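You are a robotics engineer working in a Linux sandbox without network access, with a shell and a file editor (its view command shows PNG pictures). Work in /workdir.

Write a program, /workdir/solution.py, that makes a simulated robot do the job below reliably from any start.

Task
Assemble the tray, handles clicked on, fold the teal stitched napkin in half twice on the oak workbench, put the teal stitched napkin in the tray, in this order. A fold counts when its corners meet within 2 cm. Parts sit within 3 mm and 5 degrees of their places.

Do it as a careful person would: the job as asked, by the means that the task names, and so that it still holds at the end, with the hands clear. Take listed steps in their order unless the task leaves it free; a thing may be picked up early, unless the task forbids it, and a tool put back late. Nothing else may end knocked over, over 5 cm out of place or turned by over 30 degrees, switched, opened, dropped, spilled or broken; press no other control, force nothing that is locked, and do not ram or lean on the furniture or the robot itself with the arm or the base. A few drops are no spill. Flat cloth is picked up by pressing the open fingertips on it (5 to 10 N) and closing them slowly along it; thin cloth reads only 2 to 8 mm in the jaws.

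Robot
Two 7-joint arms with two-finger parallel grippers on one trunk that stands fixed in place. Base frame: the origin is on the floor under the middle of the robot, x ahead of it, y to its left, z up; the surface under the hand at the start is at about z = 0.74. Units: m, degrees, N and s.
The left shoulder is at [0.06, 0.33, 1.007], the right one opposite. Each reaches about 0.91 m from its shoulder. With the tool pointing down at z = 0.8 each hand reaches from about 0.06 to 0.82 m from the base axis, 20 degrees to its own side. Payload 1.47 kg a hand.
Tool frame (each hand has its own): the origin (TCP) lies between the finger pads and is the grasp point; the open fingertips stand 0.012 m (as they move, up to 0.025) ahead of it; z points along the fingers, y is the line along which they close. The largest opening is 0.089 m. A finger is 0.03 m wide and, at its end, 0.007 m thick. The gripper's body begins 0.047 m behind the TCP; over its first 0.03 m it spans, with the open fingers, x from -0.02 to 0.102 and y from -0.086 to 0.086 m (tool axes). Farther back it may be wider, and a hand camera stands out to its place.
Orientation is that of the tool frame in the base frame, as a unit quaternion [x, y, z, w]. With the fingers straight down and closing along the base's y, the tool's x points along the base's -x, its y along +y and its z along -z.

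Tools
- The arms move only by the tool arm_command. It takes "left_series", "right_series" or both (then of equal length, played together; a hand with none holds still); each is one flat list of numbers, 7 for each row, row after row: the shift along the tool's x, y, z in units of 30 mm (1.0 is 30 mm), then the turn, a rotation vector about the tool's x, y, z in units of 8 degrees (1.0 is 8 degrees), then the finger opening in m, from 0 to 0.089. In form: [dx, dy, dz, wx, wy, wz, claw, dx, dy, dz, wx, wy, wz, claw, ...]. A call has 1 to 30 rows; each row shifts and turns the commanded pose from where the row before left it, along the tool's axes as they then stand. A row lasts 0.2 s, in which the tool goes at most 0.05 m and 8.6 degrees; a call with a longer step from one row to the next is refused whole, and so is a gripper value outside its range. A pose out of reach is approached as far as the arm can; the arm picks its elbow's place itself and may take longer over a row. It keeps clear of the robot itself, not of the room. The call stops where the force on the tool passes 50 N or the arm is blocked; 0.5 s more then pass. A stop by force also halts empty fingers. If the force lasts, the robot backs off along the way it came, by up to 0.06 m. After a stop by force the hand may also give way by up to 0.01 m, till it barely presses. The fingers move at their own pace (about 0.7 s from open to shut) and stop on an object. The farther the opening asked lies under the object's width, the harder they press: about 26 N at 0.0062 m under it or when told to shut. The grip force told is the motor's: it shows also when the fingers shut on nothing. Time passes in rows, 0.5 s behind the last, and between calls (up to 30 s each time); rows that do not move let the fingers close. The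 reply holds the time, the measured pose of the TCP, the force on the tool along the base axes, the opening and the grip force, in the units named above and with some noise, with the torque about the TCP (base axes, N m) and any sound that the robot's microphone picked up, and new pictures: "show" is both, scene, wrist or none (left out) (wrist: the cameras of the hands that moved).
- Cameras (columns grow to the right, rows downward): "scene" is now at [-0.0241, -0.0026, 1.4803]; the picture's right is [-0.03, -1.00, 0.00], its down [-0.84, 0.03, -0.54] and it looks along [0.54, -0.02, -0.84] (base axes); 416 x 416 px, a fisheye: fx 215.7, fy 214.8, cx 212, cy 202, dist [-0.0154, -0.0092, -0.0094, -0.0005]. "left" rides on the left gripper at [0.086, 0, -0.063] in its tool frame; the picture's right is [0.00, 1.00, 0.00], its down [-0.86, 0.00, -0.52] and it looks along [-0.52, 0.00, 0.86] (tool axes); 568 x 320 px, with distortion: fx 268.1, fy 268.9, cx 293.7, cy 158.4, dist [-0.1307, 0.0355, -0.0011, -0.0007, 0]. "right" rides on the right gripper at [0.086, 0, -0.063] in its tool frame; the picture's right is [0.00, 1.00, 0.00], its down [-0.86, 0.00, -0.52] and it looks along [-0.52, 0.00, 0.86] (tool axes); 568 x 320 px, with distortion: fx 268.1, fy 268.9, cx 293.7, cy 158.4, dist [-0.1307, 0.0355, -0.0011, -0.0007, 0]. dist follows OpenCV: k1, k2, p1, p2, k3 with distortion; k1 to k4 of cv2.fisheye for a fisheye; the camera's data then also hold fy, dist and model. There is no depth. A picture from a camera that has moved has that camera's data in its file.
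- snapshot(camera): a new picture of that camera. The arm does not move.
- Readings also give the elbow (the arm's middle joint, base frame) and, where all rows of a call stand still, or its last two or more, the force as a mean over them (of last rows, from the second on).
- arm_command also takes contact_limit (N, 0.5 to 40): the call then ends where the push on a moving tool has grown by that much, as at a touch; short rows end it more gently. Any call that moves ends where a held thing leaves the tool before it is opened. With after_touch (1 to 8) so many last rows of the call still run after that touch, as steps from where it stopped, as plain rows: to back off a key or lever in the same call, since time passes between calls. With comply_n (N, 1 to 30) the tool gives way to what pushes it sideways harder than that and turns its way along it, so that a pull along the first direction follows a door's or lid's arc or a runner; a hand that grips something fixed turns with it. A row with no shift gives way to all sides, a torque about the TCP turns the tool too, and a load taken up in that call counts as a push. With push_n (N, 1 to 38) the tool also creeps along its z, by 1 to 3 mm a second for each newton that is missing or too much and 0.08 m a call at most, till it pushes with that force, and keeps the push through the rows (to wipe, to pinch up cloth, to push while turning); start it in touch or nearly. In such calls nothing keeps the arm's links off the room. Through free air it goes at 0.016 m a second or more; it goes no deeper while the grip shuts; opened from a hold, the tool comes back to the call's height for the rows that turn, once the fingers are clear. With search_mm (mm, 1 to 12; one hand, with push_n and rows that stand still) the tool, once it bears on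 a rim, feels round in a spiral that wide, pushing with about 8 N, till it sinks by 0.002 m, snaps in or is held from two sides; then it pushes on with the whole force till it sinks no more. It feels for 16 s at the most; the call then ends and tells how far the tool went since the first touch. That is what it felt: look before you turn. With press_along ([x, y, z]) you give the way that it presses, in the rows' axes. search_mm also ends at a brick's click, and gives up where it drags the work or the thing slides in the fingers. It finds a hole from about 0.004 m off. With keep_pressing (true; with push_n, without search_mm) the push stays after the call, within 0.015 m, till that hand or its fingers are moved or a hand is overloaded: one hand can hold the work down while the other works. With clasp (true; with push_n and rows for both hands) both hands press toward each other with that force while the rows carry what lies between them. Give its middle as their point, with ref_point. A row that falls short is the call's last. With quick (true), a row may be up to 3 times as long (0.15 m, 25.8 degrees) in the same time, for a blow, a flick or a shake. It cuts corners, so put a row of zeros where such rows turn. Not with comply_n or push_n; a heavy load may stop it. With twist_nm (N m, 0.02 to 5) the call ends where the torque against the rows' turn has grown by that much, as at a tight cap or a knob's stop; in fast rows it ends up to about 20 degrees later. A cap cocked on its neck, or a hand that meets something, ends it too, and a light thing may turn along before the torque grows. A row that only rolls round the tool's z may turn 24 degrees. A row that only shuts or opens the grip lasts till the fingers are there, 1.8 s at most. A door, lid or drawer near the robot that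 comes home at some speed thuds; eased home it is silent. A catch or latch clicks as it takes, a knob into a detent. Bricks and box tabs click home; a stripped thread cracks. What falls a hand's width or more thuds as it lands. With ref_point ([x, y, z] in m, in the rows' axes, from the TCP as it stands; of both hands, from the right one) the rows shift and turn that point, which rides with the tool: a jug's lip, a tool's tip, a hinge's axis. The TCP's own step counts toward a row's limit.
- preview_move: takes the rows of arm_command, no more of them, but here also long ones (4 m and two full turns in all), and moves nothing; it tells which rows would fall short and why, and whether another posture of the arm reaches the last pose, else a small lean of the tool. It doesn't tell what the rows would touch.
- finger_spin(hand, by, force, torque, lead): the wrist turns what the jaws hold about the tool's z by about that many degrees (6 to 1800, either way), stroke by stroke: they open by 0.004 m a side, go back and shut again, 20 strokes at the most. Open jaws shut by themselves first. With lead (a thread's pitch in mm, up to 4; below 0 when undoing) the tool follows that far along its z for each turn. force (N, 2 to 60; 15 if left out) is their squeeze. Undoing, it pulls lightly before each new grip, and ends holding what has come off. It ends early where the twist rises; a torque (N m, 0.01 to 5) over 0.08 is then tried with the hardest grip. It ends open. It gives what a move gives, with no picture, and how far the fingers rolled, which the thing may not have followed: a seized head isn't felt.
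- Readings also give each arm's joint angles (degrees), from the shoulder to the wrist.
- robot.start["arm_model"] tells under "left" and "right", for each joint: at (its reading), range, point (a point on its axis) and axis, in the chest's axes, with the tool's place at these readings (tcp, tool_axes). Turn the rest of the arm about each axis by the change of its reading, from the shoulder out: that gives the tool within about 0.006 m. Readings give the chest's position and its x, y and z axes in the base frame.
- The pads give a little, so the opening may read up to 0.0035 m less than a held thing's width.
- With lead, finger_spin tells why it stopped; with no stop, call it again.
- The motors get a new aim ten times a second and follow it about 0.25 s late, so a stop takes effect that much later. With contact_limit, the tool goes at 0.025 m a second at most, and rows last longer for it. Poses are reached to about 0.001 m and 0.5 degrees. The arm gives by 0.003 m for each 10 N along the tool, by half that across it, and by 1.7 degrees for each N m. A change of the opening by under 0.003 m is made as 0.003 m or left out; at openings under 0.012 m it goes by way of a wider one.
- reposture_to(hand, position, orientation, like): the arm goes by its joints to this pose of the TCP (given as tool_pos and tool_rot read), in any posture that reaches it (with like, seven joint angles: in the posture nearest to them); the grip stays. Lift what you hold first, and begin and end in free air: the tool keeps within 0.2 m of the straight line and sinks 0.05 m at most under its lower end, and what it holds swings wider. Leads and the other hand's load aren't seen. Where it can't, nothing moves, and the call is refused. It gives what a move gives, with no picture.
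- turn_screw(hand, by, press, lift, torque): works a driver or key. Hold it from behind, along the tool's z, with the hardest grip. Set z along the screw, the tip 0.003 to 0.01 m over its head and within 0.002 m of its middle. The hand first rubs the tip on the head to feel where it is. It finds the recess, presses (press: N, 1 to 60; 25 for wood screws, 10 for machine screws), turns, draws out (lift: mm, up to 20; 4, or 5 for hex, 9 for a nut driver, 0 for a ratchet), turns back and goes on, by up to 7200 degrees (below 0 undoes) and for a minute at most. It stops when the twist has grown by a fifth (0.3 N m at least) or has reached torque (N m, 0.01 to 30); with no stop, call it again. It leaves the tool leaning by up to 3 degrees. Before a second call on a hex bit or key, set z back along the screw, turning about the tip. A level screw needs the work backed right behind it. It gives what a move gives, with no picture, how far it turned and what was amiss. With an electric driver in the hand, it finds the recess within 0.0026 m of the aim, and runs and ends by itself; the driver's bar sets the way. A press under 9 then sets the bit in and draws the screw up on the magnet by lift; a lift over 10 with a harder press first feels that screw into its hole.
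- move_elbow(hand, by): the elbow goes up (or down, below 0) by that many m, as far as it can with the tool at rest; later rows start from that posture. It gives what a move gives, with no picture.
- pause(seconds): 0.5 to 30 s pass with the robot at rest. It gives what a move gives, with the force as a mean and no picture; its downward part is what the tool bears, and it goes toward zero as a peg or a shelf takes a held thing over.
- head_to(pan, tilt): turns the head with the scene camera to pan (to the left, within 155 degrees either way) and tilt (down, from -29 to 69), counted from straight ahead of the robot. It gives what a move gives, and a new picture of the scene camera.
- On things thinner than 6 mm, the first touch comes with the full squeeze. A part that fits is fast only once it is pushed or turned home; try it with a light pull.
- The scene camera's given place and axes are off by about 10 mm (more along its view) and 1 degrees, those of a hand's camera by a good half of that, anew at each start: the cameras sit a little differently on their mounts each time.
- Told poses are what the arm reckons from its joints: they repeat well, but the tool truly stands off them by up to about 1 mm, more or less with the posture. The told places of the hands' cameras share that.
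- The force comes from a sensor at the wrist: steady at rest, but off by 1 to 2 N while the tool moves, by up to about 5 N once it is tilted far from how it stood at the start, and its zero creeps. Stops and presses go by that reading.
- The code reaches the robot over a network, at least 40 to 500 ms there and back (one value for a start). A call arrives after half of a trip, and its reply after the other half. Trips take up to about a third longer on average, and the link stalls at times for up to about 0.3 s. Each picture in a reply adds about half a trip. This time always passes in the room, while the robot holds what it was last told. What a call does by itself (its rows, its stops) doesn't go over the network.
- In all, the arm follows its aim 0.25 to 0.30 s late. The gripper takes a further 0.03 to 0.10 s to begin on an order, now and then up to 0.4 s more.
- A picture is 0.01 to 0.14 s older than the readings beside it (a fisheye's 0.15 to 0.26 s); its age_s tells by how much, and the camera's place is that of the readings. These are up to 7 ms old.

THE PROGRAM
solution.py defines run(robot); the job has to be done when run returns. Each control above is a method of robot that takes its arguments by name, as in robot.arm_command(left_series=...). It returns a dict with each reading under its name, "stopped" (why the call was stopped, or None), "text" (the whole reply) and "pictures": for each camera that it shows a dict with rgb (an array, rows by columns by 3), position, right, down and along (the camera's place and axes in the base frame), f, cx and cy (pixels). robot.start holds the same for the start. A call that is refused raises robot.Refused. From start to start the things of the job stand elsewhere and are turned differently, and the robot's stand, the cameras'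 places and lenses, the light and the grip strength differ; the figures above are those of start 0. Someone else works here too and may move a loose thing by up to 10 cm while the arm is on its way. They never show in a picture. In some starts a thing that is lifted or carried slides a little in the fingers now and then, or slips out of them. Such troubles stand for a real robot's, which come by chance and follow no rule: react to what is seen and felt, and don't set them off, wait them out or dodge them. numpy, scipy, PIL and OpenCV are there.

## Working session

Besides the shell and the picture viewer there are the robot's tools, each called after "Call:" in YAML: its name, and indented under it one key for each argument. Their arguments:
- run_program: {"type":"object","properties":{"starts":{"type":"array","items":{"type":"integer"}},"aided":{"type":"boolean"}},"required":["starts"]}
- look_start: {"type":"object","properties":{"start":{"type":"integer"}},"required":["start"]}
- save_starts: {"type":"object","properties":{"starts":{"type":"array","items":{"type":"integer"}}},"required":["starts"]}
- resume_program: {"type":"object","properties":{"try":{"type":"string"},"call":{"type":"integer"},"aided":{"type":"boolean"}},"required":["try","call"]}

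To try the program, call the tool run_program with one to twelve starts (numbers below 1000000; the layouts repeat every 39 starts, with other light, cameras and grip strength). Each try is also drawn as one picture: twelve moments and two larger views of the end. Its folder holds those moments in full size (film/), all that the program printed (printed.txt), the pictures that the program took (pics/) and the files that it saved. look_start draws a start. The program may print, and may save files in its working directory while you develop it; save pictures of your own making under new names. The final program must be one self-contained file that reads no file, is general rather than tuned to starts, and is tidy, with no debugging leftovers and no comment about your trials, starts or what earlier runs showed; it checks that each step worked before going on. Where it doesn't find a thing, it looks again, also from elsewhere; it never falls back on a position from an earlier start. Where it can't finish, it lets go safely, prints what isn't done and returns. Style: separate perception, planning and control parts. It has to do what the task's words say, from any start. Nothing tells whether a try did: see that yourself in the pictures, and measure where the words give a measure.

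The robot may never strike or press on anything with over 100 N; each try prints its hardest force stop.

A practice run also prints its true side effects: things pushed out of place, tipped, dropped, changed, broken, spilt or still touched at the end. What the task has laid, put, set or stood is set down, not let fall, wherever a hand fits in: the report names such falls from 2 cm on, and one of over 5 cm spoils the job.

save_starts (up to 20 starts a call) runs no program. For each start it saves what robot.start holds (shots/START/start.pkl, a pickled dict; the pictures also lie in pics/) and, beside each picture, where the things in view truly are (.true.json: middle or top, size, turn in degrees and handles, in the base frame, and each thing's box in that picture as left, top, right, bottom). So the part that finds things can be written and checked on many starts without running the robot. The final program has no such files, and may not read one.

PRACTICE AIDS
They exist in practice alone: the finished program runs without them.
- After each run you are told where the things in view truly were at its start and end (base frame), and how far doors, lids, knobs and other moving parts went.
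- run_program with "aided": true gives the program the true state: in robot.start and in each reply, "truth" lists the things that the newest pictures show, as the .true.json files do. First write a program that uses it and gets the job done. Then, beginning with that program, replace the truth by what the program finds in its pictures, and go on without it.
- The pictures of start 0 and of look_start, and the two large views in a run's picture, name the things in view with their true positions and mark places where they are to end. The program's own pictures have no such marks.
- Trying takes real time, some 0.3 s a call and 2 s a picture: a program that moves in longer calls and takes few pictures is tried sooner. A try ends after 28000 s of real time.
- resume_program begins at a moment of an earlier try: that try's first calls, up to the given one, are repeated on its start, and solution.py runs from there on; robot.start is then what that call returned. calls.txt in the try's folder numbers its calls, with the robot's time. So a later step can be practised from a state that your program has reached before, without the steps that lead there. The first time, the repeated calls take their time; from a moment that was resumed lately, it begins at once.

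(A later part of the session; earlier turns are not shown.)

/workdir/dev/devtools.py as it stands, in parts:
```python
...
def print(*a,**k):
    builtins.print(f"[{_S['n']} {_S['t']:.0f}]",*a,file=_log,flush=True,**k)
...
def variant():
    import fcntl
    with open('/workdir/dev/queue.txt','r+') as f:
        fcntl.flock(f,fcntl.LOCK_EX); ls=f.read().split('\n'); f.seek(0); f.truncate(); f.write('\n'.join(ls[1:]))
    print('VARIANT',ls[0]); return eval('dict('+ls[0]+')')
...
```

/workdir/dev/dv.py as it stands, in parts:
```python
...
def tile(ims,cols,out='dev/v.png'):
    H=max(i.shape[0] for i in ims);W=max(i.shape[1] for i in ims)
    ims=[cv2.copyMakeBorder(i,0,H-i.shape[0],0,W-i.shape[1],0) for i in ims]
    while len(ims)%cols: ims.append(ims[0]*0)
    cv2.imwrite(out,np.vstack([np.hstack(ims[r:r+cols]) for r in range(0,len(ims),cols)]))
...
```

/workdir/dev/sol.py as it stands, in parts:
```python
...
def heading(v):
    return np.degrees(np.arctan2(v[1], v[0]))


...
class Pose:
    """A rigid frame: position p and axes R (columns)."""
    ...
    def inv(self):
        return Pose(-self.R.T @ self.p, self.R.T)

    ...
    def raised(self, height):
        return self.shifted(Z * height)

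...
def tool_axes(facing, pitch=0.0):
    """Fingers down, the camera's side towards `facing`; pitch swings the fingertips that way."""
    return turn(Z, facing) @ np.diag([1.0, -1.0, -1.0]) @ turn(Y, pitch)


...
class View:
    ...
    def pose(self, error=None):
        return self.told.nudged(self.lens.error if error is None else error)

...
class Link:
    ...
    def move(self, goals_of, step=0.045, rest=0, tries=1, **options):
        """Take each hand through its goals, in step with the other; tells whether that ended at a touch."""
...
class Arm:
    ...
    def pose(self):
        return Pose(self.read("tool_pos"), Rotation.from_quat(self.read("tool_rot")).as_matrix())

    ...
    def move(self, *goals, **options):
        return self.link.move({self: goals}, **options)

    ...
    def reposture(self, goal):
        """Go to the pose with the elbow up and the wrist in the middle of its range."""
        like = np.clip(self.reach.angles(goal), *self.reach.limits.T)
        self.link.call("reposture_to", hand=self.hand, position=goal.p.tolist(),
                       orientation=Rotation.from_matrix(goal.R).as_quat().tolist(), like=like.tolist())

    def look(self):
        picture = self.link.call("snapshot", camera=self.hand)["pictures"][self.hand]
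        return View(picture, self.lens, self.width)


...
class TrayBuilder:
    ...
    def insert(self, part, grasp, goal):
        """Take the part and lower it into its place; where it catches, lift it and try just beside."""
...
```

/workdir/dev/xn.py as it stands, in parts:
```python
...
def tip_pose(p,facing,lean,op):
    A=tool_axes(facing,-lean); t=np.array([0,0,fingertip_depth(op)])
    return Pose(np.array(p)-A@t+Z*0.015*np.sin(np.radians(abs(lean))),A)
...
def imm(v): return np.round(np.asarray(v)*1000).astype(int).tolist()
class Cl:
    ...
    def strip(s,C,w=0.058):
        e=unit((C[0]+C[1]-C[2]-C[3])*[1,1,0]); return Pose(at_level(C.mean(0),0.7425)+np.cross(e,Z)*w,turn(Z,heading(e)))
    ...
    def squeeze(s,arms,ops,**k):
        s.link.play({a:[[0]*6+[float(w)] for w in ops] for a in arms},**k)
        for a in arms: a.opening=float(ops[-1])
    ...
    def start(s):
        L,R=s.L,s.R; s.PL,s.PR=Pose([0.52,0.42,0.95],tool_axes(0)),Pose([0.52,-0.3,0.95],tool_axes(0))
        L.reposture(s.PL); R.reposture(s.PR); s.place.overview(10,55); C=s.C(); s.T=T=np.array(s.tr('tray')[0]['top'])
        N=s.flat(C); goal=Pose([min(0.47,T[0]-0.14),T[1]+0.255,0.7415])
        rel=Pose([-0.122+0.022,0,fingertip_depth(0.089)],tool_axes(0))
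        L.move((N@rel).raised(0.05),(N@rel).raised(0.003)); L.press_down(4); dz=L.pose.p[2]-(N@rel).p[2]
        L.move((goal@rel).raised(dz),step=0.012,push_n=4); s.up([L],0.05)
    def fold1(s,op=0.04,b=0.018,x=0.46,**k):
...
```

```bash
cd /workdir; cat > dev/t_m.py <<'E'
import sys,glob,cv2
sys.path.insert(0,'dev')
from dv import tile
ims=[]
for s,n in ((11,'lift0'),(11,'lift1'),(22,'lift0'),(4,'lift0'),(13,'lift0'),(11,'quit')):
    im=cv2.imread(f'runs/039_start{s}/{n}.png'); cv2.putText(im,f'{s} {n}',(5,20),0,0.7,(0,0,255),2); ims.append(im)
tile(ims,2,'v.png')
E
python3 dev/t_m.py; cat src/50_control.py
```

```text
# ======================================================================================
# Control
# ======================================================================================
SAG = 0.02  # how far a held part may slide down in the fingers unnoticed


class Link:
    """The robot's controls, and what it last told."""

    def __init__(self, robot):
        self.robot, self.readings, self.arms, self.heard = robot, dict(robot.start), [], ""

    def call(self, control, **arguments):
        try:
            reply = getattr(self.robot, control)(**arguments)
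        except self.robot.Refused as refusal:
            raise Mishap(f"{control} was refused: {refusal}") from None
        self.readings.update(reply)
        self.heard = reply.get("heard", "")
        for arm in self.arms:
            arm.follow_load(reply["stopped"] or "")
        return reply

    def play(self, rows_of, **options):
        """Run each hand's rows, all together. Tells whether they ended at a touch."""
        count = len(next(iter(rows_of.values())))
        for first in range(0, count, 30):
            series = {f"{arm.hand}_series": np.ravel(rows[first:first + 30]).tolist() for arm, rows in rows_of.items()}
            reply = self.call("arm_command", **series, **options)
            stopped = reply["stopped"] or ""
            if "as much as was asked" in stopped:
                return True
            if stopped:
                raise Mishap(stopped)
        return False

    def move(self, goals_of, step=0.045, rest=0, tries=1, **options):
        """Take each hand through its goals, in step with the other; tells whether that ended at a touch."""
        paths = {arm: [arm.pose] for arm in goals_of}
        for goals in zip(*goals_of.values()):
            count = max(len(arm.reach.between(paths[arm][-1], goal, step)) for arm, goal in zip(paths, goals))
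            for arm, goal in zip(paths, goals):
                paths[arm] += arm.reach.between(paths[arm][-1], goal, step, count)
        touched = self.play({arm: arm.rows(path) + arm.still(rest) for arm, path in paths.items()}, **options)
        if touched or "push_n" in options or all(arm.is_at(path[-1]) for arm, path in paths.items()):
            return touched
        if not tries:
            raise FellShort("the arm fell short of a pose")
        return self.move({arm: path[-1:] for arm, path in paths.items()}, step, rest, tries - 1, **options)


class FellShort(Mishap):
    pass


class Arm:
    """One arm with its gripper and its camera."""

    def __init__(self, link, hand):
        self.link, self.hand = link, hand
        self.reach, self.lens = Reach(link.readings, hand), Lens()
        self.opening = min(WIDE_OPEN, self.width)
        self.load = self.grasp = None
        link.arms.append(self)

    def read(self, name):
        return self.link.readings[f"{self.hand}_{name}"]

    @property
    def pose(self):
        return Pose(self.read("tool_pos"), Rotation.from_quat(self.read("tool_rot")).as_matrix())

    @property
    def force(self):
        return np.array(self.read("force"))

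    @property
    def width(self):
        return self.read("grip_width")

    @property
    def is_wound_up(self):
        return abs(self.read("joint angles")[2]) > 60

    def is_at(self, goal):
        return length(goal.p - self.pose.p) < 0.012 and length(rotation_vector(goal.R @ self.pose.R.T)) < 0.06

    def boxes(self):
        return finger_boxes(self.pose, self.width) + body_boxes(self.pose)

    def outline(self, sag=0.0):
        """Points on the gripper and on the part that it holds, were that to slide down by `sag`, in the tool frame."""
        points = gripper_outline(round(max(self.opening, self.width), 3))
        if not self.load:
            return points
        held = self.grasp.tool.inv()(self.load.outline)
        return np.r_[points, held, held - sag * self.pose.R[2]]

    def take_load(self, part, grasp):
        self.load, self.grasp, part.held = part, grasp, True

    def give_up_load(self):
        part, self.load = self.load, None
        part.held = any(arm.load is part for arm in self.link.arms)

    def follow_load(self, stopped):
        """Keep the held part's pose up to date, and notice when it is gone."""
        if self.load:
            part = self.load
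            part.pose = self.pose @ self.grasp.tool.inv()
            if "left the tool" in stopped or self.width < self.grasp.width / 2:
                self.give_up_load()
                if not part.held:
                    part.pose = part.pose.raised(BENCH_LEVEL + 0.015 - part.middle[2])
                raise Mishap(f"a {part.kind} slipped out of the fingers")

    def rows(self, path):
        changes = [a.inv() @ b for a, b in zip(path, path[1:])]
        return [[*(change.p / 0.03), *(np.degrees(rotation_vector(change.R)) / 8.0), self.opening] for change in changes]

    def still(self, count):
        return [[0.0] * 6 + [self.opening]] * count

    def move(self, *goals, **options):
        return self.link.move({self: goals}, **options)

    def line_up(self, goal):
        """Go to the goal and take out what is left of the error across the bench."""
        for _ in range(3):
            self.move(goal, step=0.012, rest=2)
            if np.abs(goal.p - self.pose.p)[:2].max() < 0.55 * MM:
                break

    def feel_towards(self, goal, force, step=3 * MM):
        """Go slowly towards the goal; tells whether the tool touched something on the way."""
        return self.move(goal, step=step, contact_limit=force)

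    def press_down(self, force, *goals, rest=4, step=0.5 * MM):
        """Push straight down with the force, while sliding through the goals if there are any."""
        self.move(*goals, step=step, rest=rest, push_n=force, press_along=(self.pose.R.T @ -Z).tolist())

    def grip(self, opening):
        self.opening = float(np.clip(opening, 0.0, WIDE_OPEN))
        self.link.play({self: self.still(1)})

    def reposture(self, goal):
        """Go to the pose with the elbow up and the wrist in the middle of its range."""
        like = np.clip(self.reach.angles(goal), *self.reach.limits.T)
        self.link.call("reposture_to", hand=self.hand, position=goal.p.tolist(),
                       orientation=Rotation.from_matrix(goal.R).as_quat().tolist(), like=like.tolist())

    def look(self):
        picture = self.link.call("snapshot", camera=self.hand)["pictures"][self.hand]
        return View(picture, self.lens, self.width)


class Workplace:
    """Both arms and the head at the bench, with what is known to stand on it."""

    def __init__(self, robot):
        self.link = Link(robot)
        self.left, self.right = Arm(self.link, "left"), Arm(self.link, "right")
        self.head_lens, self.kit = Lens(), None

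    def other(self, arm):
        return self.right if arm is self.left else self.left

    def solids(self, without=None):
        return self.kit.solids(without) if self.kit else []

    def parking(self, arm):
        return Pose([0.48, 0.52 * np.sign(arm.reach.shoulder[1]), BENCH_LEVEL + 0.24], tool_axes(0))

    def park(self, arm):
        self.travel(arm, self.parking(arm))

    def travel(self, arm, goal, rest=0):
        """Go to the goal clear of everything."""
        solids = self.solids(arm.load) + self.other(arm).boxes()
        if not arm.load and arm.is_wound_up:
            self.unwind(arm)
        try:
            arm.move(*plan_route(arm.reach, arm.pose, goal, arm.outline(SAG), solids), rest=rest)
        except FellShort:
            if arm.load:
                raise
            self.unwind(arm)
            arm.move(*plan_route(arm.reach, arm.pose, goal, arm.outline(), solids), rest=rest)

    def unwind(self, arm):
        """Rise into free air and bring the elbow back up."""
        high = Pose(at_level(arm.pose.p, max(arm.pose.p[2], BENCH_LEVEL + 0.2)), arm.pose.R)
        try:
            arm.move(high)
        except FellShort:
            pass
        outward = at_level(arm.pose.p - arm.reach.shoulder, 0.0)
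        above = arm.reach.shoulder + unit(outward) * np.clip(length(outward), 0.4, 0.6)
        arm.reposture(Pose(at_level(above, high.p[2]), tool_axes(heading(outward))))

    def look_at(self, arm, target, distance, facing=None, slant=0.0, aside=0.0):
        facing = heading(target - arm.reach.shoulder) if facing is None else facing
        arm.opening = arm.opening if arm.load else WIDE_OPEN
        pose = plan_view(arm.reach, arm.outline(SAG), self.solids(arm.load), target, distance, facing, slant, aside)
        self.travel(arm, pose, rest=2)
        return arm.look()

    def look_twice(self, arm, target, distance, facing=None, slant=0.0):
        """Two views of the target, from its left and its right."""
        return [self.look_at(arm, target, distance, facing, slant, way * 0.27 * distance) for way in (-1, 1)]

    def overview(self, pan=0.0, tilt=55.0):
        self.link.call("head_to", pan=pan, tilt=tilt)
        self.link.call("pause", seconds=0.5)
        return View(self.link.call("snapshot", camera="scene")["pictures"]["scene"], self.head_lens)
```

View /workdir/v.png

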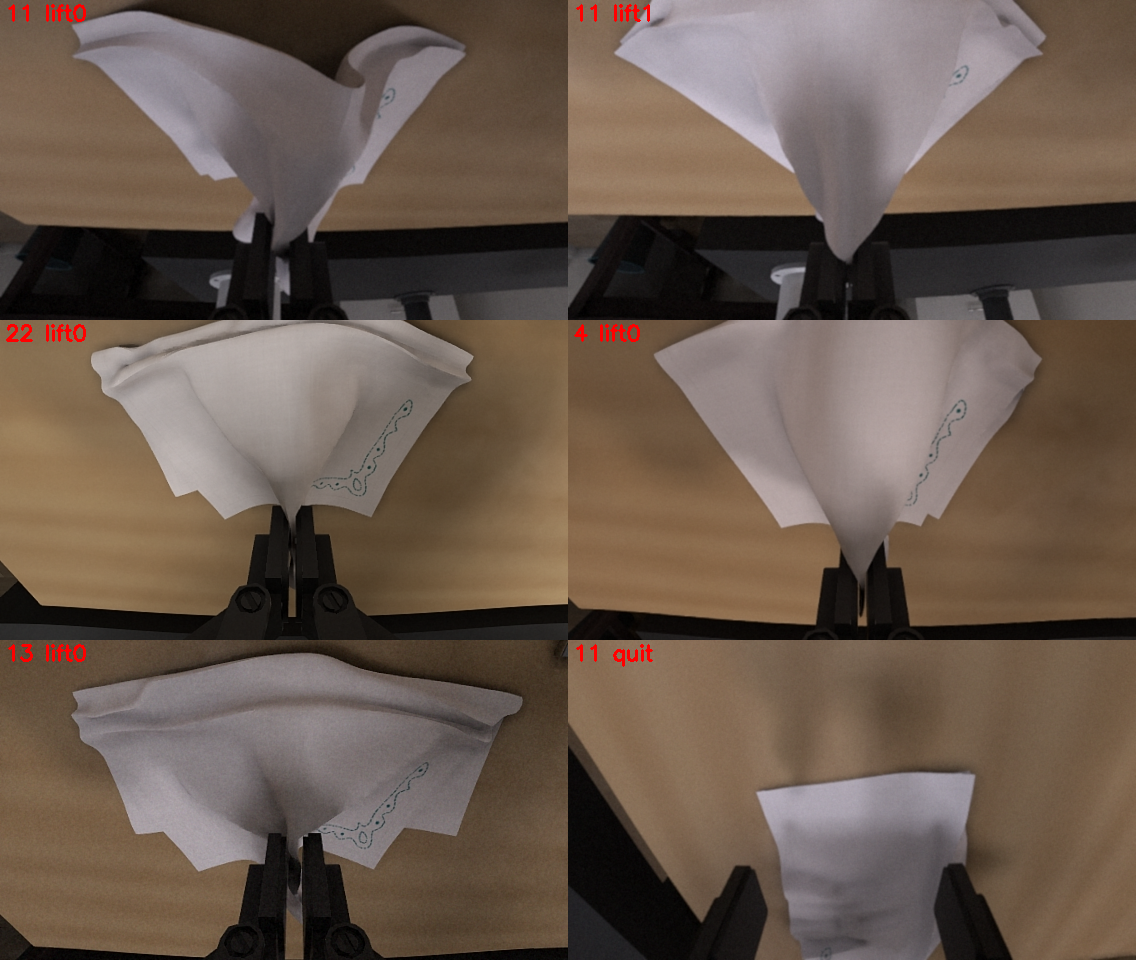

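```bash
cd /workdir; ls runs | sed 's/_start.*//' | uniq -c | tr '\n' ' '; echo; for f in 1 2 3; do echo "--- x_n$f"; cat dev/x_n$f.py | cut -c1-200; done
```

```text
      1 002       1 004       1 006       1 007       4 008       1 009       1 010       1 011       1 012       2 013       3 014       2 015       1 016       1 017       2 018       4 019       4 020       4 021       1 022       1 023       1 024       1 025       1 026       1 027       1 028       1 029      10 030      12 031      10 032       1 033       3 034       5 035       6 036       1 037       8 038       6 039 
--- x_n1
def run(robot):
    rd,L,R=setup(robot)
    L.reposture(Pose([0.40,0.50,1.0],tool_axes(25)))
    R.reposture(Pose([0.45,-0.35,1.0],tool_axes(0)))
    L.call('head_to',pan=20,tilt=50); C=nap(rd)
    def sc(n): save(n,L.call('snapshot',camera='scene')['pictures']['scene']); return nap(rd)
    far=(C[0]+C[1])/2; near=(C[2]+C[3])/2; d=unit((near-far)*[1,1,0]); f=heading(d)+90
    f=wrap(2*f)/2
    pinch(L,far+d*0.025,f)
    save('w0',L.look()); 
    p0=L.pose; span=np.linalg.norm(near-far)-0.05
    arc=[p0.shifted(d*span/2*(1-np.cos(a))+Z*(0.085*np.sin(a)+0.004*a/np.pi)) for a in np.linspace(0,np.pi,13)[1:]]
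    go(L,*arc[:3],step=0.02,rest=2); sc('s1'); save('w1',L.look())
    go(L,*arc[3:6],step=0.02,rest=2); sc('s2')
    go(L,*arc[6:],step=0.02,rest=2); sc('s3'); save('w3',L.look())
    L.grip(0.04,3); go(L,L.pose.shifted(Z*0.05)); sc('s4')
    go(L,cam_pose((far+3*near)/4,0.3,0,25),rest=2); save('w4',L.look()); nap(rd)
--- x_n2
def run(robot):
    rd,L,R=setup(robot); v=dict(op=0.02,a=0.008,b=0.014,h=0.095,z=0.004,l0=0,l1=45,end=0.005,stroke=0,push=6,sz=0); v.update(variant())
    L.reposture(Pose([0.45,0.30,0.95],tool_axes(0)))
    R.reposture(Pose([0.45,-0.2,0.95],tool_axes(0)))
    L.call('head_to',pan=10,tilt=50); C=nap(rd)
    def sc(n): save(n,L.call('snapshot',camera='scene')['pictures']['scene']); return nap(rd)
    o=np.argsort(-C[:,0]); fl,fr=sorted(o[:2],key=lambda i:-C[i,1]); nl,nr=sorted(o[2:],key=lambda i:-C[i,1])
    d=unit((C[nl]+C[nr]-C[fl]-C[fr])*[1,1,0]); e=np.cross(d,Z); e*=np.sign(e[1]); op=v['op']; ax=np.cross(Z,d)
    span=np.linalg.norm((C[nl]+C[nr]-C[fl]-C[fr])/2)
    tip=np.array([-0.015 if v['l0']==0 else 0.015,0,0.0245])     # the finger's corner that holds the cloth
    def hand(p,lean):
        A=turn(ax,lean)@tool_axes(heading(-d)); return Pose(p-A@tip,A)
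    P=[(C[c]+d*v['a']-s*e*v['b'])*[1,1,0]+Z*0.7415 for c,s in((fl,1),(fr,-1))]
    G=[hand(p,v['l0']) for p in P]
    L.opening=R.opening=op
    go2(L,R,[G[0].shifted(Z*0.05),G[0].shifted(Z*0.003)],[G[1].shifted(Z*0.05),G[1].shifted(Z*0.003)])
    pa={'press_along':list(G[0].R.T@-Z)} if v['l0'] else {}
    play2(L,R,L.still(5),R.still(5),push_n=v['push'],**pa)
    ws=list(np.arange(op-0.004,0.011,-0.004))+[0,0,0]; sh=np.zeros(len(ws)); sh[:-2]=(op/2-0.001)/(len(ws)-2)/0.03
    sy=np.sign(G[0].R[:,1]@e)
    L.opening=R.opening=0; play2(L,R,[[0,-sy*s,0,0,0,0,w] for s,w in zip(sh,ws)],[[0,sy*s,0,0,0,0,w] for s,w in zip(sh,ws)],push_n=v['push'],**pa)
    print('  pinched',mm(L.pose.p-G[0].p),mm(R.pose.p-G[1].p),L.read('force'),R.read('force'),L.width,R.width,extra(L))
    save('wl0',L.look()); nap(rd)
    P=[L.pose(tip),R.pose(tip)]; run_=span-v['a']-v['end']
    zend=v['z']+(0.03*np.sin(np.radians(v['l1'])) if v['l0'] else 0)
    A=[[hand(p+d*run_/2*(1-np.cos(a))+Z*(v['h']*np.sin(a)+zend*a/np.pi),v['l0']+(v['l1']-v['l0'])*a/np.pi) for a in np.linspace(0,np.pi,13)[1:]] for p in P]
    go2(L,R,A[0][:6],A[1][:6],step=0.02,rest=2); sc('s1')
    go2(L,R,A[0][6:],A[1][6:],step=0.02,rest=2); sc('s2'); save('wl1',L.look())
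    L.opening=R.opening=v.get('rel',0.02); play2(L,R,L.still(4),R.still(4)); save('wl2',L.look()); nap(rd)
    if v['stroke']: go2(L,R,[L.pose.shifted(Z*v['sz']),L.pose.shifted(d*v['stroke']+Z*v['sz'])],[R.pose.shifted(Z*v['sz']),R.pose.shifted(d*v['stroke']+Z*v['sz'])],step=0.006)
    go2(L,R,[L.pose.shifted(Z*0.06+d*0.04)],[R.pose.shifted(Z*0.06+d*0.04)])
    R.move(Pose([0.45,-0.2,0.95],tool_axes(0)))
    L.opening=0.089; L.move(cam_pose(C.mean(0)+d*0.05,0.22,0,25),rest=2); save('w4',L.look()); C=nap(rd)
    print('RESULT',[mm([(C[a]-C[b])@d,(C[a]-C[b])@e]).tolist() for a,b in((fl,nl),(fr,nr))])
--- x_n3
def run(robot):
    rd,L,R=setup(robot); v=dict(op=0.03,b=0.022,op2=0.04,op3=0.04,lean=25,push=7); v.update(variant())
    L.reposture(Pose([0.45,0.30,0.95],tool_axes(0)))
    R.reposture(Pose([0.45,-0.2,0.95],tool_axes(0)))
    L.call('head_to',pan=10,tilt=50); C=nap(rd)
    def sc(n): save(n,L.call('snapshot',camera='scene')['pictures']['scene']); return nap(rd)
    def top(n,c): L.opening=0.089; L.move(cam_pose(c,0.22,0,20),rest=2); save(n,L.look()); return nap(rd)
    o=np.argsort(-C[:,0]); fl,fr=sorted(o[:2],key=lambda i:-C[i,1]); nl,nr=sorted(o[2:],key=lambda i:-C[i,1])
    d=unit((C[nl]+C[nr]-C[fl]-C[fr])*[1,1,0]); e=np.cross(d,Z); e*=np.sign(e[1]); op=v['op']
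    G=[Pose(((C[a]+C[b])/2-s*e*v['b'])*[1,1,0]+Z*(0.7415+fingertip_depth(op)),tool_axes(heading(s*e))) for a,b,s in((fl,nl,1),(fr,nr,-1))]
    pinch2(L,R,*G,op,v['push']); save('wl0',L.look()); nap(rd)
    (ul,dl),(ur,dr)=[lay_path(A.pose,d,0.112,v['lean']) for A in(L,R)]
    go2(L,R,ul,ur,step=0.02,rest=3); sc('s1')
    go2(L,R,dl,dr,step=0.015,rest=1); save('wl1',L.look()); nap(rd)
    L.opening=R.opening=0.03; play2(L,R,L.still(4),R.still(4))
    go2(L,R,[L.pose.shifted(Z*0.06+d*0.03)],[R.pose.shifted(Z*0.06+d*0.03)])
    m=(L.pose.p+R.pose.p)/2; R.move(Pose([0.45,-0.2,0.95],tool_axes(0)))
    C=top('w1',C.mean(0)+d*0.09)
    print('RESULT1',[mm([(C[a]-C[b])@d,(C[a]-C[b])@e]).tolist() for a,b in((fl,nl),(fr,nr))])
    L.move(Pose([0.40,0.45,0.95],tool_axes(0)))
    c=C.mean(0)+d*0.058
    pinch(R,c,heading(-d),v['op2'],v['push']); save('wr0',R.look()); nap(rd)
    u,dn=lay_path(R.pose,-e*v.get('way',-1),0.108,v['lean']); go(R,*u,step=0.02,rest=3); sc('s2'); go(R,*dn,step=0.015,rest=1); nap(rd)
    w=-e*v.get('way',-1); R.grip(0.035,4); go(R,R.pose.shifted(Z*0.06+w*0.03)); R.move(Pose([0.45,-0.2,0.95],tool_axes(0)))
    C=top('w2',c+w*0.08); print('RESULT2',spread(C),mm([[(p-C.mean(0))@d,(p-C.mean(0))@e] for p in C]).tolist())
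```

```bash
cd /workdir; cat src/00_head.py; cat dev/devtools.py; cat dev/build.sh
```

```text
"""Assemble the napkin tray, click its handles on, fold the napkin twice and lay it in the tray.

Lengths are in metres and angles in degrees; the outlines of parts are listed in millimetres.
"""
import functools
import itertools

import cv2
import numpy as np
from scipy.ndimage import map_coordinates
from scipy.optimize import least_squares
from scipy.spatial.transform import Rotation

MM = 0.001
X, Y, Z = np.eye(3)
RANDOM = np.random.default_rng(0)


class Failed(Exception):
    """The job cannot go on."""


class Mishap(Exception):
    """One attempt at a step went wrong; the step may be tried again."""


# ======================================================================================
# Geometry
# ======================================================================================
def length(v):
    return np.linalg.norm(v, axis=-1)


def unit(v):
    return np.asarray(v, float) / np.maximum(length(v), 1e-12)[..., None]


def rotation(vector):
    return cv2.Rodrigues(np.asarray(vector, float))[0]


def rotation_vector(matrix):
    return Rotation.from_matrix(matrix).as_rotvec()


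def turn(axis, degrees):
    return rotation(unit(axis) * np.radians(degrees))


def wrap(degrees):
    return (degrees + 180.0) % 360.0 - 180.0


def heading(v):
    return np.degrees(np.arctan2(v[1], v[0]))


def direction(degrees):
    return np.array([np.cos(np.radians(degrees)), np.sin(np.radians(degrees)), 0.0])


def angle_between(a, b):
    return np.degrees(np.arccos(np.clip(unit(a) @ unit(b), -1.0, 1.0)))


def at_level(point, z):
    return np.array([point[0], point[1], z])


class Pose:
    """A rigid frame: position p and axes R (columns)."""

    def __init__(self, p=(0, 0, 0), R=np.eye(3)):
        self.p, self.R = np.array(p, float), np.array(R, float)

    def __matmul__(self, other):
        return Pose(self.p + self.R @ other.p, self.R @ other.R)

    def __call__(self, points):
        return np.asarray(points, float) @ self.R.T + self.p

    def inv(self):
        return Pose(-self.R.T @ self.p, self.R.T)

    def shifted(self, shift):
        return Pose(self.p + shift, self.R)

    def raised(self, height):
        return self.shifted(Z * height)

    def turned(self, axis, degrees, about=None):
        about = self.p if about is None else about
        R = turn(axis, degrees)
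        return Pose(about + R @ (self.p - about), R @ self.R)

    def nudged(self, six):
        """This pose after a small shift and turn given in its own axes."""
        return self @ Pose(six[:3], rotation(six[3:6]))

    def reversed(self):
        """This pose turned half round about its own z."""
        return Pose(self.p, self.R * [-1, -1, 1])

    def upright(self):
        return Pose(self.p, turn(Z, self.yaw))

    @property
    def yaw(self):
        return heading(self.R[:, 0])

    @property
    def tilt(self):
        return angle_between(self.R[:, 2], Z)


def tool_axes(facing, pitch=0.0):
    """Fingers down, the camera's side towards `facing`; pitch swings the fingertips that way."""
    return turn(Z, facing) @ np.diag([1.0, -1.0, -1.0]) @ turn(Y, pitch)


class Box:
    """A solid block between two corners (mm) of a frame."""

    def __init__(self, frame, corner, opposite):
        corner, opposite = np.array(corner) * MM, np.array(opposite) * MM
        self.pose, self.half = frame @ Pose((corner + opposite) / 2), np.abs(opposite - corner) / 2
        self.to_own, extent = self.pose.inv(), np.abs(self.pose.R) @ self.half
        self.low, self.high = self.pose.p - extent, self.pose.p + extent

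    def distance(self, points):
        """How far the points are outside the block; below zero inside it."""
        excess = np.abs(self.to_own(points)) - self.half
        return length(np.maximum(excess, 0.0)) + np.minimum(excess.max(-1), 0.0)

    def hides(self, eye, points):
        start = self.to_own(eye)
        step = self.to_own(points) - start
        step[np.abs(step) < 1e-9] = 1e-9
        near, far = (-self.half - start) / step, (self.half - start) / step
        enter, leave = np.minimum(near, far).max(-1), np.maximum(near, far).min(-1)
        return (enter < leave) & (enter > 0) & ((1 - enter) * length(step) > 2 * MM)

    def skin(self, spacing):
        ticks = [np.linspace(-h, h, int(np.ceil(2 * h / spacing)) + 1) for h in self.half]
        grid = np.stack(np.meshgrid(*ticks), -1).reshape(-1, 3)
        return self.pose(grid[(np.abs(grid) > self.half - 1e-9).any(1)])


def hidden_by(boxes, eye, points):
    hidden = np.zeros(np.shape(points)[:-1], bool)
    for box in boxes:
        hidden |= box.hides(eye, points)
    return hidden


def keeps_clear(points, boxes, margin):
    """Whether all the points are at least the margin away from all the boxes."""
    low, high = points.min(0) - margin, points.max(0) + margin
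    return not any((box.low < high).all() and (box.high > low).all() and box.distance(points).min() < margin
                   for box in boxes)

# ---- development only ----
import sys, builtins, pickle, time, os, json, traceback, functools
_log=open('log.txt','w'); _S={'n':0,'t':0.0,'truth':[],'meta':{}}
def print(*a,**k):
    builtins.print(f"[{_S['n']} {_S['t']:.0f}]",*a,file=_log,flush=True,**k)
def truth(name): return [t for t in _S['truth'] if name in t['name']]
def mm(v): return np.round(np.asarray(v)*1000,1).tolist()
def fp(p): return None if p is None else f"{mm(p.p)} yaw {p.yaw:.1f} tilt {p.tilt:.1f}"
def mm6(p): return f"{mm(p.p)} {np.degrees(rotation_vector(p.R)).round(2).tolist()}"
def variant():
    import fcntl
    with open('/workdir/dev/queue.txt','r+') as f:
        fcntl.flock(f,fcntl.LOCK_EX); ls=f.read().split('\n'); f.seek(0); f.truncate(); f.write('\n'.join(ls[1:]))
    print('VARIANT',ls[0]); return eval('dict('+ls[0]+')')
_known=('stopped','text','clock','pictures','truth','chest position','chest axes','head pan, tilt','arm_model')
class Recorder:
    def __init__(s,robot):
        s.r=robot; s.Refused=robot.Refused; s.start=dict(robot.start)
        if 'arm_model' not in s.start: s.start['arm_model']=pickle.load(open('/workdir/shots/0/start.pkl','rb'))['arm_model']
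        _S['truth']=s.start.get('truth',[]); s.meta=open('meta.jsonl','w')
    def __getattr__(s,name):
        def f(**k):
            _S['n']+=1
            try: r=getattr(s.r,name)(**k)
            except s.Refused as e: print('REFUSED',name,e); raise
            _S['t']=r.get('clock',_S['t'])
            if r.get('pictures'): _S['truth']=r.get('truth',[])
            odd={q:v for q,v in r.items() if q not in _known and not q.startswith(('left_','right_')) and 'joints allow' not in q and q!='taken' and not q.startswith('stopped in')}
            opts={q:v for q,v in k.items() if not q.endswith('series') and q not in('press_along','like','orientation')}
            hands=[h for h in('left','right') if h+'_series' in k or k.get('hand')==h]
            if name!='snapshot': print('  .',name[:5],opts or '',*[f"{h[0]}{mm(r[h+'_tool_pos'])} F{r[h+'_force']} w{r[h+'_grip_width']*1000:.1f} J{np.round(r[h+'_joint angles']).astype(int).tolist()}".replace(', ',',') for h in hands],(r['stopped'] or '')[:90])
            if odd: print('ODD',odd,opts)
            s.meta.write(json.dumps(dict(n=_S['n'],name=name,t=_S['t'],w={h:r.get(h+'_grip_width') for h in('left','right')},truth=r.get('truth') if r.get('pictures') else None))+'\n'); s.meta.flush()
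            return r
        return f
def trace(owner,name,after=None,before=None):
    g=globals(); fn=g[name] if owner is None else getattr(owner,name)
    @functools.wraps(fn)
    def w(*a,**k):
        b=before and before(*a,**k)
        if b: print('>',name,b)
        t=time.process_time(); r=fn(*a,**k)
        if after:
            try: print('<',name,after(r,*a,**k),f'({time.process_time()-t:.1f}s)')
            except Exception: print('trace error',traceback.format_exc()[-300:])
        return r
    if owner is None: g[name]=w
    else: setattr(owner,name,w)
def near_truth(name,p):
    ts=truth(name)
    if not ts: return 'no truth'
    t=min(ts,key=lambda t:length(np.array(t['centre'])-p)); return f"err {mm(p-np.array(t['centre']))} true yaw {t['yaw']} tilt {t['tilt']}"
def keep_state(place,tag):
    pickle.dump(dict(kit=place.kit and (place.kit.pose.p,place.kit.pose.R,[(q.kind,q.pose.p,q.pose.R,q.fitted) for q in place.kit.parts]),lens={a:(l.error,l.bench_colour) for a,l in(('left',place.left.lens),('right',place.right.lens),('scene',place.head_lens))}),open(f'state_{tag}.pkl','wb'))
trace(None,'calibrate',lambda r,v,kit,d:f"{mm(v[0].lens.error[:3])} {np.degrees(v[0].lens.error[3:]).round(2)} share {r[1]:.2f} {near_truth('napkin tray',r[0](Z*0.010))} yaw {r[0].yaw:.2f}")
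trace(None,'fit_tray',lambda r,v,kit,*a,**k:f"share {r[1]:.2f} d {mm(r[0].p-kit.pose.p)} {r[0].yaw:.2f} {near_truth('napkin tray',r[0](Z*0.010))}")
trace(None,'fit_standing_side',lambda r,v,side,*a,**k:f"share {r[1]:.2f} {fp(r[0])} {near_truth(side.kind.split()[0],r[0](Z*(0.017 if 'plain' in side.kind else 0.021)))}")
trace(None,'find_side',lambda r,v,side,*a,**k:f"score {r[1]:.2f} {fp(r[0])} {near_truth(side.kind.split()[0],r[0](Z*(0.017 if 'plain' in side.kind else 0.021)))}")
trace(None,'find_handle',lambda r,*a,**k:r and f"{fp(r)} {near_truth('handle',r(Z*0.018))}")
_fh=fit_handle
def fit_handle(patches,guess,*doubt):
    r=_fh(patches,guess,*doubt)
    if sys._getframe(1).f_code.co_name!='<genexpr>': print('< fit_handle',f"cost {r[2]:.0f} share {r[1]:.2f} d {mm6(guess.inv()@r[0])} {near_truth('handle',r[0](Z*0.018))}")
    return r
trace(None,'plan_fitting',lambda r,reach,part,*a:r and f"{part.kind} tip {mm(r[0].tool(Z*0.0245))} lean {angle_between(r[0].tool.R[:,2],-Z):.0f} tilt {r[1].tilt:.0f} spare {reach.spare(r[1]@r[0].tool)*1000:.0f} roll {reach.roll(part.pose@r[0].tool):.0f} {reach.roll(r[1]@r[0].tool):.0f} goal {mm((r[1]@r[0].tool).p)}")
trace(None,'plan_loose_grasp',lambda r,reach,part,*a:r and f"{r[1]} w {mm(r[0].width)} op {mm(r[0].opening)} tip {mm(r[0].tool(Z*fingertip_depth(r[0].width)))} z {r[0].tool.R[:,2].round(2)} roll {reach.roll(part.pose@r[0].tool):.0f}")
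trace(None,'plan_drag',lambda r,*a:f"{mm(r[0].p)} {r[0].R[:,2].round(2)} {mm(r[1])}")
trace(None,'plan_spot',lambda r,*a:mm(r))
trace(TrayBuilder,'is_home',lambda r,s,p:f"{r} {p.kind} {fp((s.kit.pose@p.place).inv()@p.pose)}")
trace(TrayBuilder,'sound',lambda r,s,p:f"{mm(s.arm.pose.p[2]-_S['z0']-0.007)}",lambda s,p:_S.update(z0=(p@s.arm.grasp.tool).p[2]))
trace(TrayBuilder,'lower',lambda r,s,p,h:f"off {mm(s.arm.pose.p-h.p)}",lambda s,p,h:f"{mm(s.arm.pose.p-h.p)} rot {np.degrees(rotation_vector(s.arm.pose.R@h.R.T)).round(2)}")
trace(TrayBuilder,'slide_in',lambda r,s,w,k:f"{r} {w.round(1)}")
TrayBuilder.ATTEMPTS=4
trace(TrayBuilder,'survey',lambda r,s:keep_state(s.place,'survey'))
trace(TrayBuilder,'fit_sides',lambda r,s:keep_state(s.place,'sides'))
trace(TrayBuilder,'fit_handles',lambda r,s:keep_state(s.place,'handles'))
_run=run
def run(robot):
    try: (globals().get('experiment') or _run)(Recorder(robot))
    except Exception: print('CRASH',traceback.format_exc())
    print('END')
#!/bin/bash
# usage: build.sh            final build
#        build.sh dev [x.py] build with logging (and an experiment)
cd /workdir
if [ -z "$1" ]; then cat src/*.py > solution.py; else shift; cat src/*.py dev/devtools.py "$@" > solution.py; fi
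cat src/*.py > dev/sol.py
python3 -m py_compile solution.py
```

```bash
cd /workdir; python3 - <<'E'
import json,glob,numpy as np
for d in sorted(glob.glob('runs/039_start*')):
    rows=[json.loads(l) for l in open(d+'/meta.jsonl')]
    r=[x for x in rows if x['truth']]
    print(d,len(rows),len(r))
    for x in r[:3]:
        for t in x['truth']:
            if 'teal' in t['name']: print(x['n'],{k:v for k,v in t.items() if k not in('box',)} if d.endswith('11') and x is r[0] else np.round((np.array(t['own_corners'])-[0,0,0.74])*1000,1).tolist())
E
grep -hE "RESULT|pinch" runs/03[0-2]_start*/log.txt | head -70 | cut -c1-150
```

```text
runs/039_start11 47 5
3 {'name': 'teal stitched napkin', 'centre': [0.658, 0.313, 0.741], 'corners': [[0.523, 0.416, 0.741], [0.556, 0.175, 0.743], [0.801, 0.205, 0.741], [0.768, 0.447, 0.742]], 'top_z': 0.743, 'own_corners': [[0.801, 0.205, 0.741], [0.768, 0.447, 0.742], [0.523, 0.416, 0.741], [0.556, 0.175, 0.743]], 'lies_open': 1.0}
5 [[801.0, 205.0, 1.0], [768.0, 447.0, 2.0], [523.0, 416.0, 1.0], [556.0, 175.0, 3.0]]
23 [[337.0, 215.0, 1.0], [348.0, 332.0, 1.0], [342.0, 323.0, 1.0], [340.0, 214.0, 2.0]]
runs/039_start12 61 5
3 [[715.0, 45.0, 1.0], [803.0, 273.0, 2.0], [574.0, 364.0, 1.0], [486.0, 137.0, 3.0]]
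5 [[715.0, 45.0, 1.0], [803.0, 273.0, 2.0], [574.0, 364.0, 1.0], [486.0, 137.0, 3.0]]
23 [[349.0, 12.0, 1.0], [353.0, 231.0, 1.0], [334.0, 180.0, 1.0], [336.0, 69.0, 3.0]]
runs/039_start13 32 4
3 [[739.0, 159.0, 1.0], [658.0, 389.0, 2.0], [424.0, 310.0, 1.0], [505.0, 79.0, 3.0]]
5 [[739.0, 159.0, 1.0], [658.0, 389.0, 2.0], [424.0, 310.0, 1.0], [505.0, 79.0, 3.0]]
23 [[365.0, 56.0, 1.0], [366.0, 278.0, 1.0], [331.0, 240.0, 1.0], [336.0, 111.0, 2.0]]
runs/039_start22 32 4
3 [[685.0, -8.0, 1.0], [673.0, 236.0, 2.0], [426.0, 227.0, 1.0], [438.0, -17.0, 3.0]]
5 [[685.0, -8.0, 1.0], [673.0, 236.0, 2.0], [426.0, 227.0, 1.0], [438.0, -17.0, 3.0]]
23 [[342.0, 16.0, 1.0], [353.0, 159.0, 1.0], [332.0, 126.0, 1.0], [337.0, 17.0, 3.0]]
runs/039_start33 53 4
3 [[814.0, 229.0, 1.0], [718.0, 453.0, 2.0], [490.0, 358.0, 1.0], [586.0, 134.0, 3.0]]
5 [[814.0, 229.0, 1.0], [718.0, 453.0, 2.0], [490.0, 358.0, 1.0], [586.0, 134.0, 3.0]]
23 [[353.0, 106.0, 1.0], [352.0, 330.0, 1.0], [333.0, 300.0, 1.0], [337.0, 133.0, 2.0]]
runs/039_start4 37 4
3 [[732.0, 219.0, 1.0], [640.0, 445.0, 2.0], [410.0, 354.0, 1.0], [503.0, 128.0, 3.0]]
5 [[732.0, 219.0, 1.0], [640.0, 445.0, 2.0], [410.0, 354.0, 1.0], [503.0, 128.0, 3.0]]
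28 [[338.0, 164.0, 1.0], [334.0, 273.0, 1.0], [328.0, 273.0, 2.0], [333.0, 176.0, 2.0]]
S pinch [-27.0, 27.0, -22.0, 27.0]
RESULT1 [[1.0, -9.0], [16.0, -11.0]] 0.756
S pinch [[-21, 4, 0], [-22, 5, 0], [22, 5, 0], [24, 1, -1]]
RESULT2 19.7 [[-99, 55, -2], [-101, 54, -3], [-102, 62, -2], [-91, 71, 0]] 0.765
S pinch [[14, 1, 0], [14, 2, 0], [17, 3, 0], [22, -1, 2]]
RESULT3 28.6 [[-91, 44, -2], [-65, 47, -3], [-91, 55, -3], [-74, 67, -1]] 0.768
S pinch [-18.0, 23.0, -18.0, 23.0]
RESULT1 [[-3.0, -2.0], [0.0, -2.0]] 0.75
S pinch [[-17, -4, 0], [-18, -4, 0], [19, -2, 0], [23, -5, 0]]
RESULT2 39.7 [[-115, 30, -3], [-89, 60, -3], [-110, 40, -3], [-85, 55, 0]] 0.761
S pinch [[-13, -3, 0], [-10, 1, 3], [-14, -2, 0], [-9, 5, -2]]
RESULT3 74.1 [[-55, -42, -3], [-41, -64, -3], [-42, -52, -3], [18, -55, -3]] 0.768
S pinch [-10.0, 30.0, -20.0, 23.0]
S pinch [-23.0, 28.0, -23.0, 24.0]
RESULT1 [[-11.0, -3.0], [-2.0, -4.0]] 0.755
S pinch [[-19, 1, 0], [-22, 3, 0], [19, 1, 0], [29, 3, 0]]
RESULT2 19.6 [[-102, 61, -2], [-97, 57, -3], [-104, 62, -1], [-85, 67, 2]] 0.761
S pinch [[18, 2, 0], [17, 1, 0], [19, 2, 0], [20, 2, 0]]
RESULT3 20.4 [[-53, 58, -2], [-49, 51, -3], [-55, 57, -1], [-35, 61, 1]] 0.765
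S pinch [-19.0, 25.0, -23.0, 23.0]
RESULT1 [[-10.0, -14.0], [15.0, -14.0]] 0.751
S pinch [[-16, -1, 0], [-19, 0, 1], [22, 0, 0], [25, 1, 1]]
RESULT2 24.8 [[-100, 54, -2], [-102, 52, -3], [-105, 54, -1], [-86, 70, -2]] 0.76
S pinch [[20, -1, 0], [18, -1, 0], [22, -1, 0], [22, -2, 0]]
RESULT3 27.2 [[-82, 58, 4], [-60, 52, -3], [-87, 55, 4], [-69, 70, 1]] 0.764
S pinch [-24.0, 25.0, -24.0, 28.0]
RESULT1 [[-14.0, -5.0], [-3.0, -6.0]] 0.759
S pinch [[-26, 6, 0], [-26, 7, 0], [20, 6, 0], [22, 6, 0]]
RESULT2 30.7 [[-91, 69, -2], [-85, 71, -3], [-96, 62, -2], [-67, 72, -1]] 0.763
S pinch [[-16, -2, 2], [-13, -1, 0], [-17, -3, 1], [-16, 4, 1]]
RESULT3 74.0 [[36, -60, -2], [-36, -54, -3], [38, -56, -2], [15, -62, -3]] 0.767
S pinch [-19.0, 21.0, -25.0, 23.0]
RESULT1 [[2.0, -1.0], [-1.0, -2.0]] 0.757
S pinch [[-22, 0, 0], [-25, 2, 0], [22, 9, 0], [25, 11, 0]]
RESULT2 17.5 [[-99, 57, -2], [-91, 69, -3], [-95, 73, -3], [-90, 72, 2]] 0.766
S pinch [[-16, 0, 0], [-11, 3, 0], [-21, 2, 0], [-21, -1, 5]]
RESULT3 32.4 [[32, -31, -2], [28, -36, -3], [31, -53, -3], [14, -58, 3]] 0.766
S pinch [-19.0, 24.0, -22.0, 24.0]
RESULT1 [[-9.0, -14.0], [15.0, -14.0]] 0.75
S pinch [[-23, 5, 0], [-28, 10, 1], [21, 6, 0], [27, 6, -1]]
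RESULT2 27.6 [[-103, 53, -2], [-107, 50, -3], [-107, 52, -1], [-88, 70, -1]] 0.761
S pinch [[20, -2, 0], [17, -4, 0], [22, -1, 0], [23, -4, 1]]
RESULT3 32.8 [[-88, 53, 4], [-67, 45, -3], [-87, 54, 4], [-62, 73, -1]] 0.761
S pinch [-19.0, 24.0, -23.0, 25.0]
RESULT1 [[-5.0, -11.0], [14.0, -12.0]] 0.749
S pinch [[-17, 0, 0], [-17, 0, 0], [22, 3, 0], [26, 4, -1]]
RESULT2 26.9 [[-99, 57, -1], [-101, 57, -3], [-107, 53, -2], [-87, 71, -2]] 0.76
S pinch [[-12, 1, 0], [-9, 2, 0], [-17, 1, 1], [-8, 5, 8]]
RESULT3 92.0 [[37, -52, -3], [-49, -51, -3], [43, -51, -3], [22, -68, -3]] 0.77
S pinch [-19.0, 23.0, -22.0, 24.0]
RESULT1 [[-1.0, -3.0], [1.0, -4.0]] 0.755
S pinch [[-25, 9, 0], [-30, 13, 0], [23, 13, 0], [27, 14, 0]]
RESULT2 18.0 [[-101, 60, -3], [-98, 63, -3], [-103, 67, -2], [-91, 75, 0]] 0.762
S pinch [[19, 3, 0], [19, 3, 0], [22, 2, 0], [25, 1, 2]]
RESULT3 18.4 [[-40, 61, -3], [-39, 63, -3], [-40, 65, -2], [-26, 73, 1]] 0.765
S pinch [-25.0, 30.0, -25.0, 26.0]
RESULT1 [[3.0, -3.0], [5.0, -4.0]] 0.754
S pinch [[-25, 9, 0], [-25, 9, 1], [22, 15, 0], [26, 15, 0]]
RESULT2 16.1 [[-103, 57, -3], [-95, 68, -3], [-102, 65, -3], [-95, 71, 3]] 0.762
S pinch [[-21, 1, 1], [-14, 1, 0], [-19, 2, 0], [-6, 5, -4]]
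RESULT3 18.4 [[20, -49, -3], [6, -61, -3], [20, -56, -3], [16, -63, -2]] 0.761
S pinch [[-17, 1], [24, 1], [-19, 0], [22, 1]]
RESULT1 [[-17.0, -8.0], [-6.0, -8.0]] 0.756
S pinch [[-25, 6, 0], [-24, 8, 0], [21, 7, 0], [21, 7, 0]]
RESULT2 12.5 [[-103, 65, -3], [-99, 57, -3], [-105, 68, -3], [-96, 62, 3]] 0.765
S pinch [[19, 4, 0], [19, 3, 0], [20, 4, 0], [22, 3, 0]]
RESULT3 18.0 [[-87, 58, -3], [-85, 52, -3], [-86, 62, -1], [-69, 57, 3]] 0.767
S pinch [[-26, 0], [32, 3], [-27, 0], [29, 3]]
RESULT1 [[-1.0, 0.0], [-2.0, -2.0]] 0.753
S pinch [[-24, 5, 0], [-26, 6, 0], [17, 1, 0], [24, 6, 1]]
```

```bash
cd /workdir; cat > dev/x_p2.py <<'E'
def experiment(robot):
    K=Cl(robot); L,R=K.L,K.R; K.start(); K.fold1(lean=15); v=dict(push=8,op=0.04,off=0.04); v.update(variant())
    C=K.C(); F=K.strip(C); loc=F.inv()(C); op=v['op']
    R.move(R.pose.raised(0.03)); R.move(Pose(F([-0.2,0,0.16]),tool_axes(0)))
    g=tip_pose(F([0,v['off'],0]),heading(F.R[:,1]),0,op); L.opening=op
    L.move(L.pose.raised(0.03)); L.reposture(g.raised(0.1)); L.move(g.raised(0.004)); K.squeeze([L],[op]*5,push_n=v['push'])
    ims=[]; w=op
    def shot(t): im=L.look().data['rgb'][150:320,200:390,::-1].copy(); cv2.putText(im,f'{t} {L.width*1000:.1f}',(2,12),0,0.45,(0,0,255),1); ims.append(im)
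    for nxt in(0.028,0.02,0.012,0):
        ops=list(np.arange(w-0.004,max(nxt,0.012)-1e-4,-0.004))+[nxt]*2; w=nxt
        K.squeeze([L],ops,push_n=v['push']); shot('')
    w=K.w([L]); d1=(F.inv()(K.C())-loc)[:,0]*[-1,-1,1,1]; p=L.pose
    L.move(p.raised(0.015),step=0.015,rest=2); shot('up15')
    L.move(p.raised(0.06),step=0.015,rest=3); shot('up60'); d2=(F.inv()(K.C())-loc)[:,0]*[-1,-1,1,1]
    print('R',*v.values(),'w',w[0],K.w([L])[0],'in',imm(d1[:2]+d1[2:]),imm(d2[:2]+d2[2:]))
    cv2.imwrite('seq.png',np.hstack(ims))
E
printf 'op=0.04\nop=0.04\nop=0.04\nop=0.06\nop=0.06\nop=0.06\nop=0.032\nop=0.08\n' > dev/queue.txt; dev/build.sh dev dev/xn.py dev/x_p2.py
```

```text
(no output)
```

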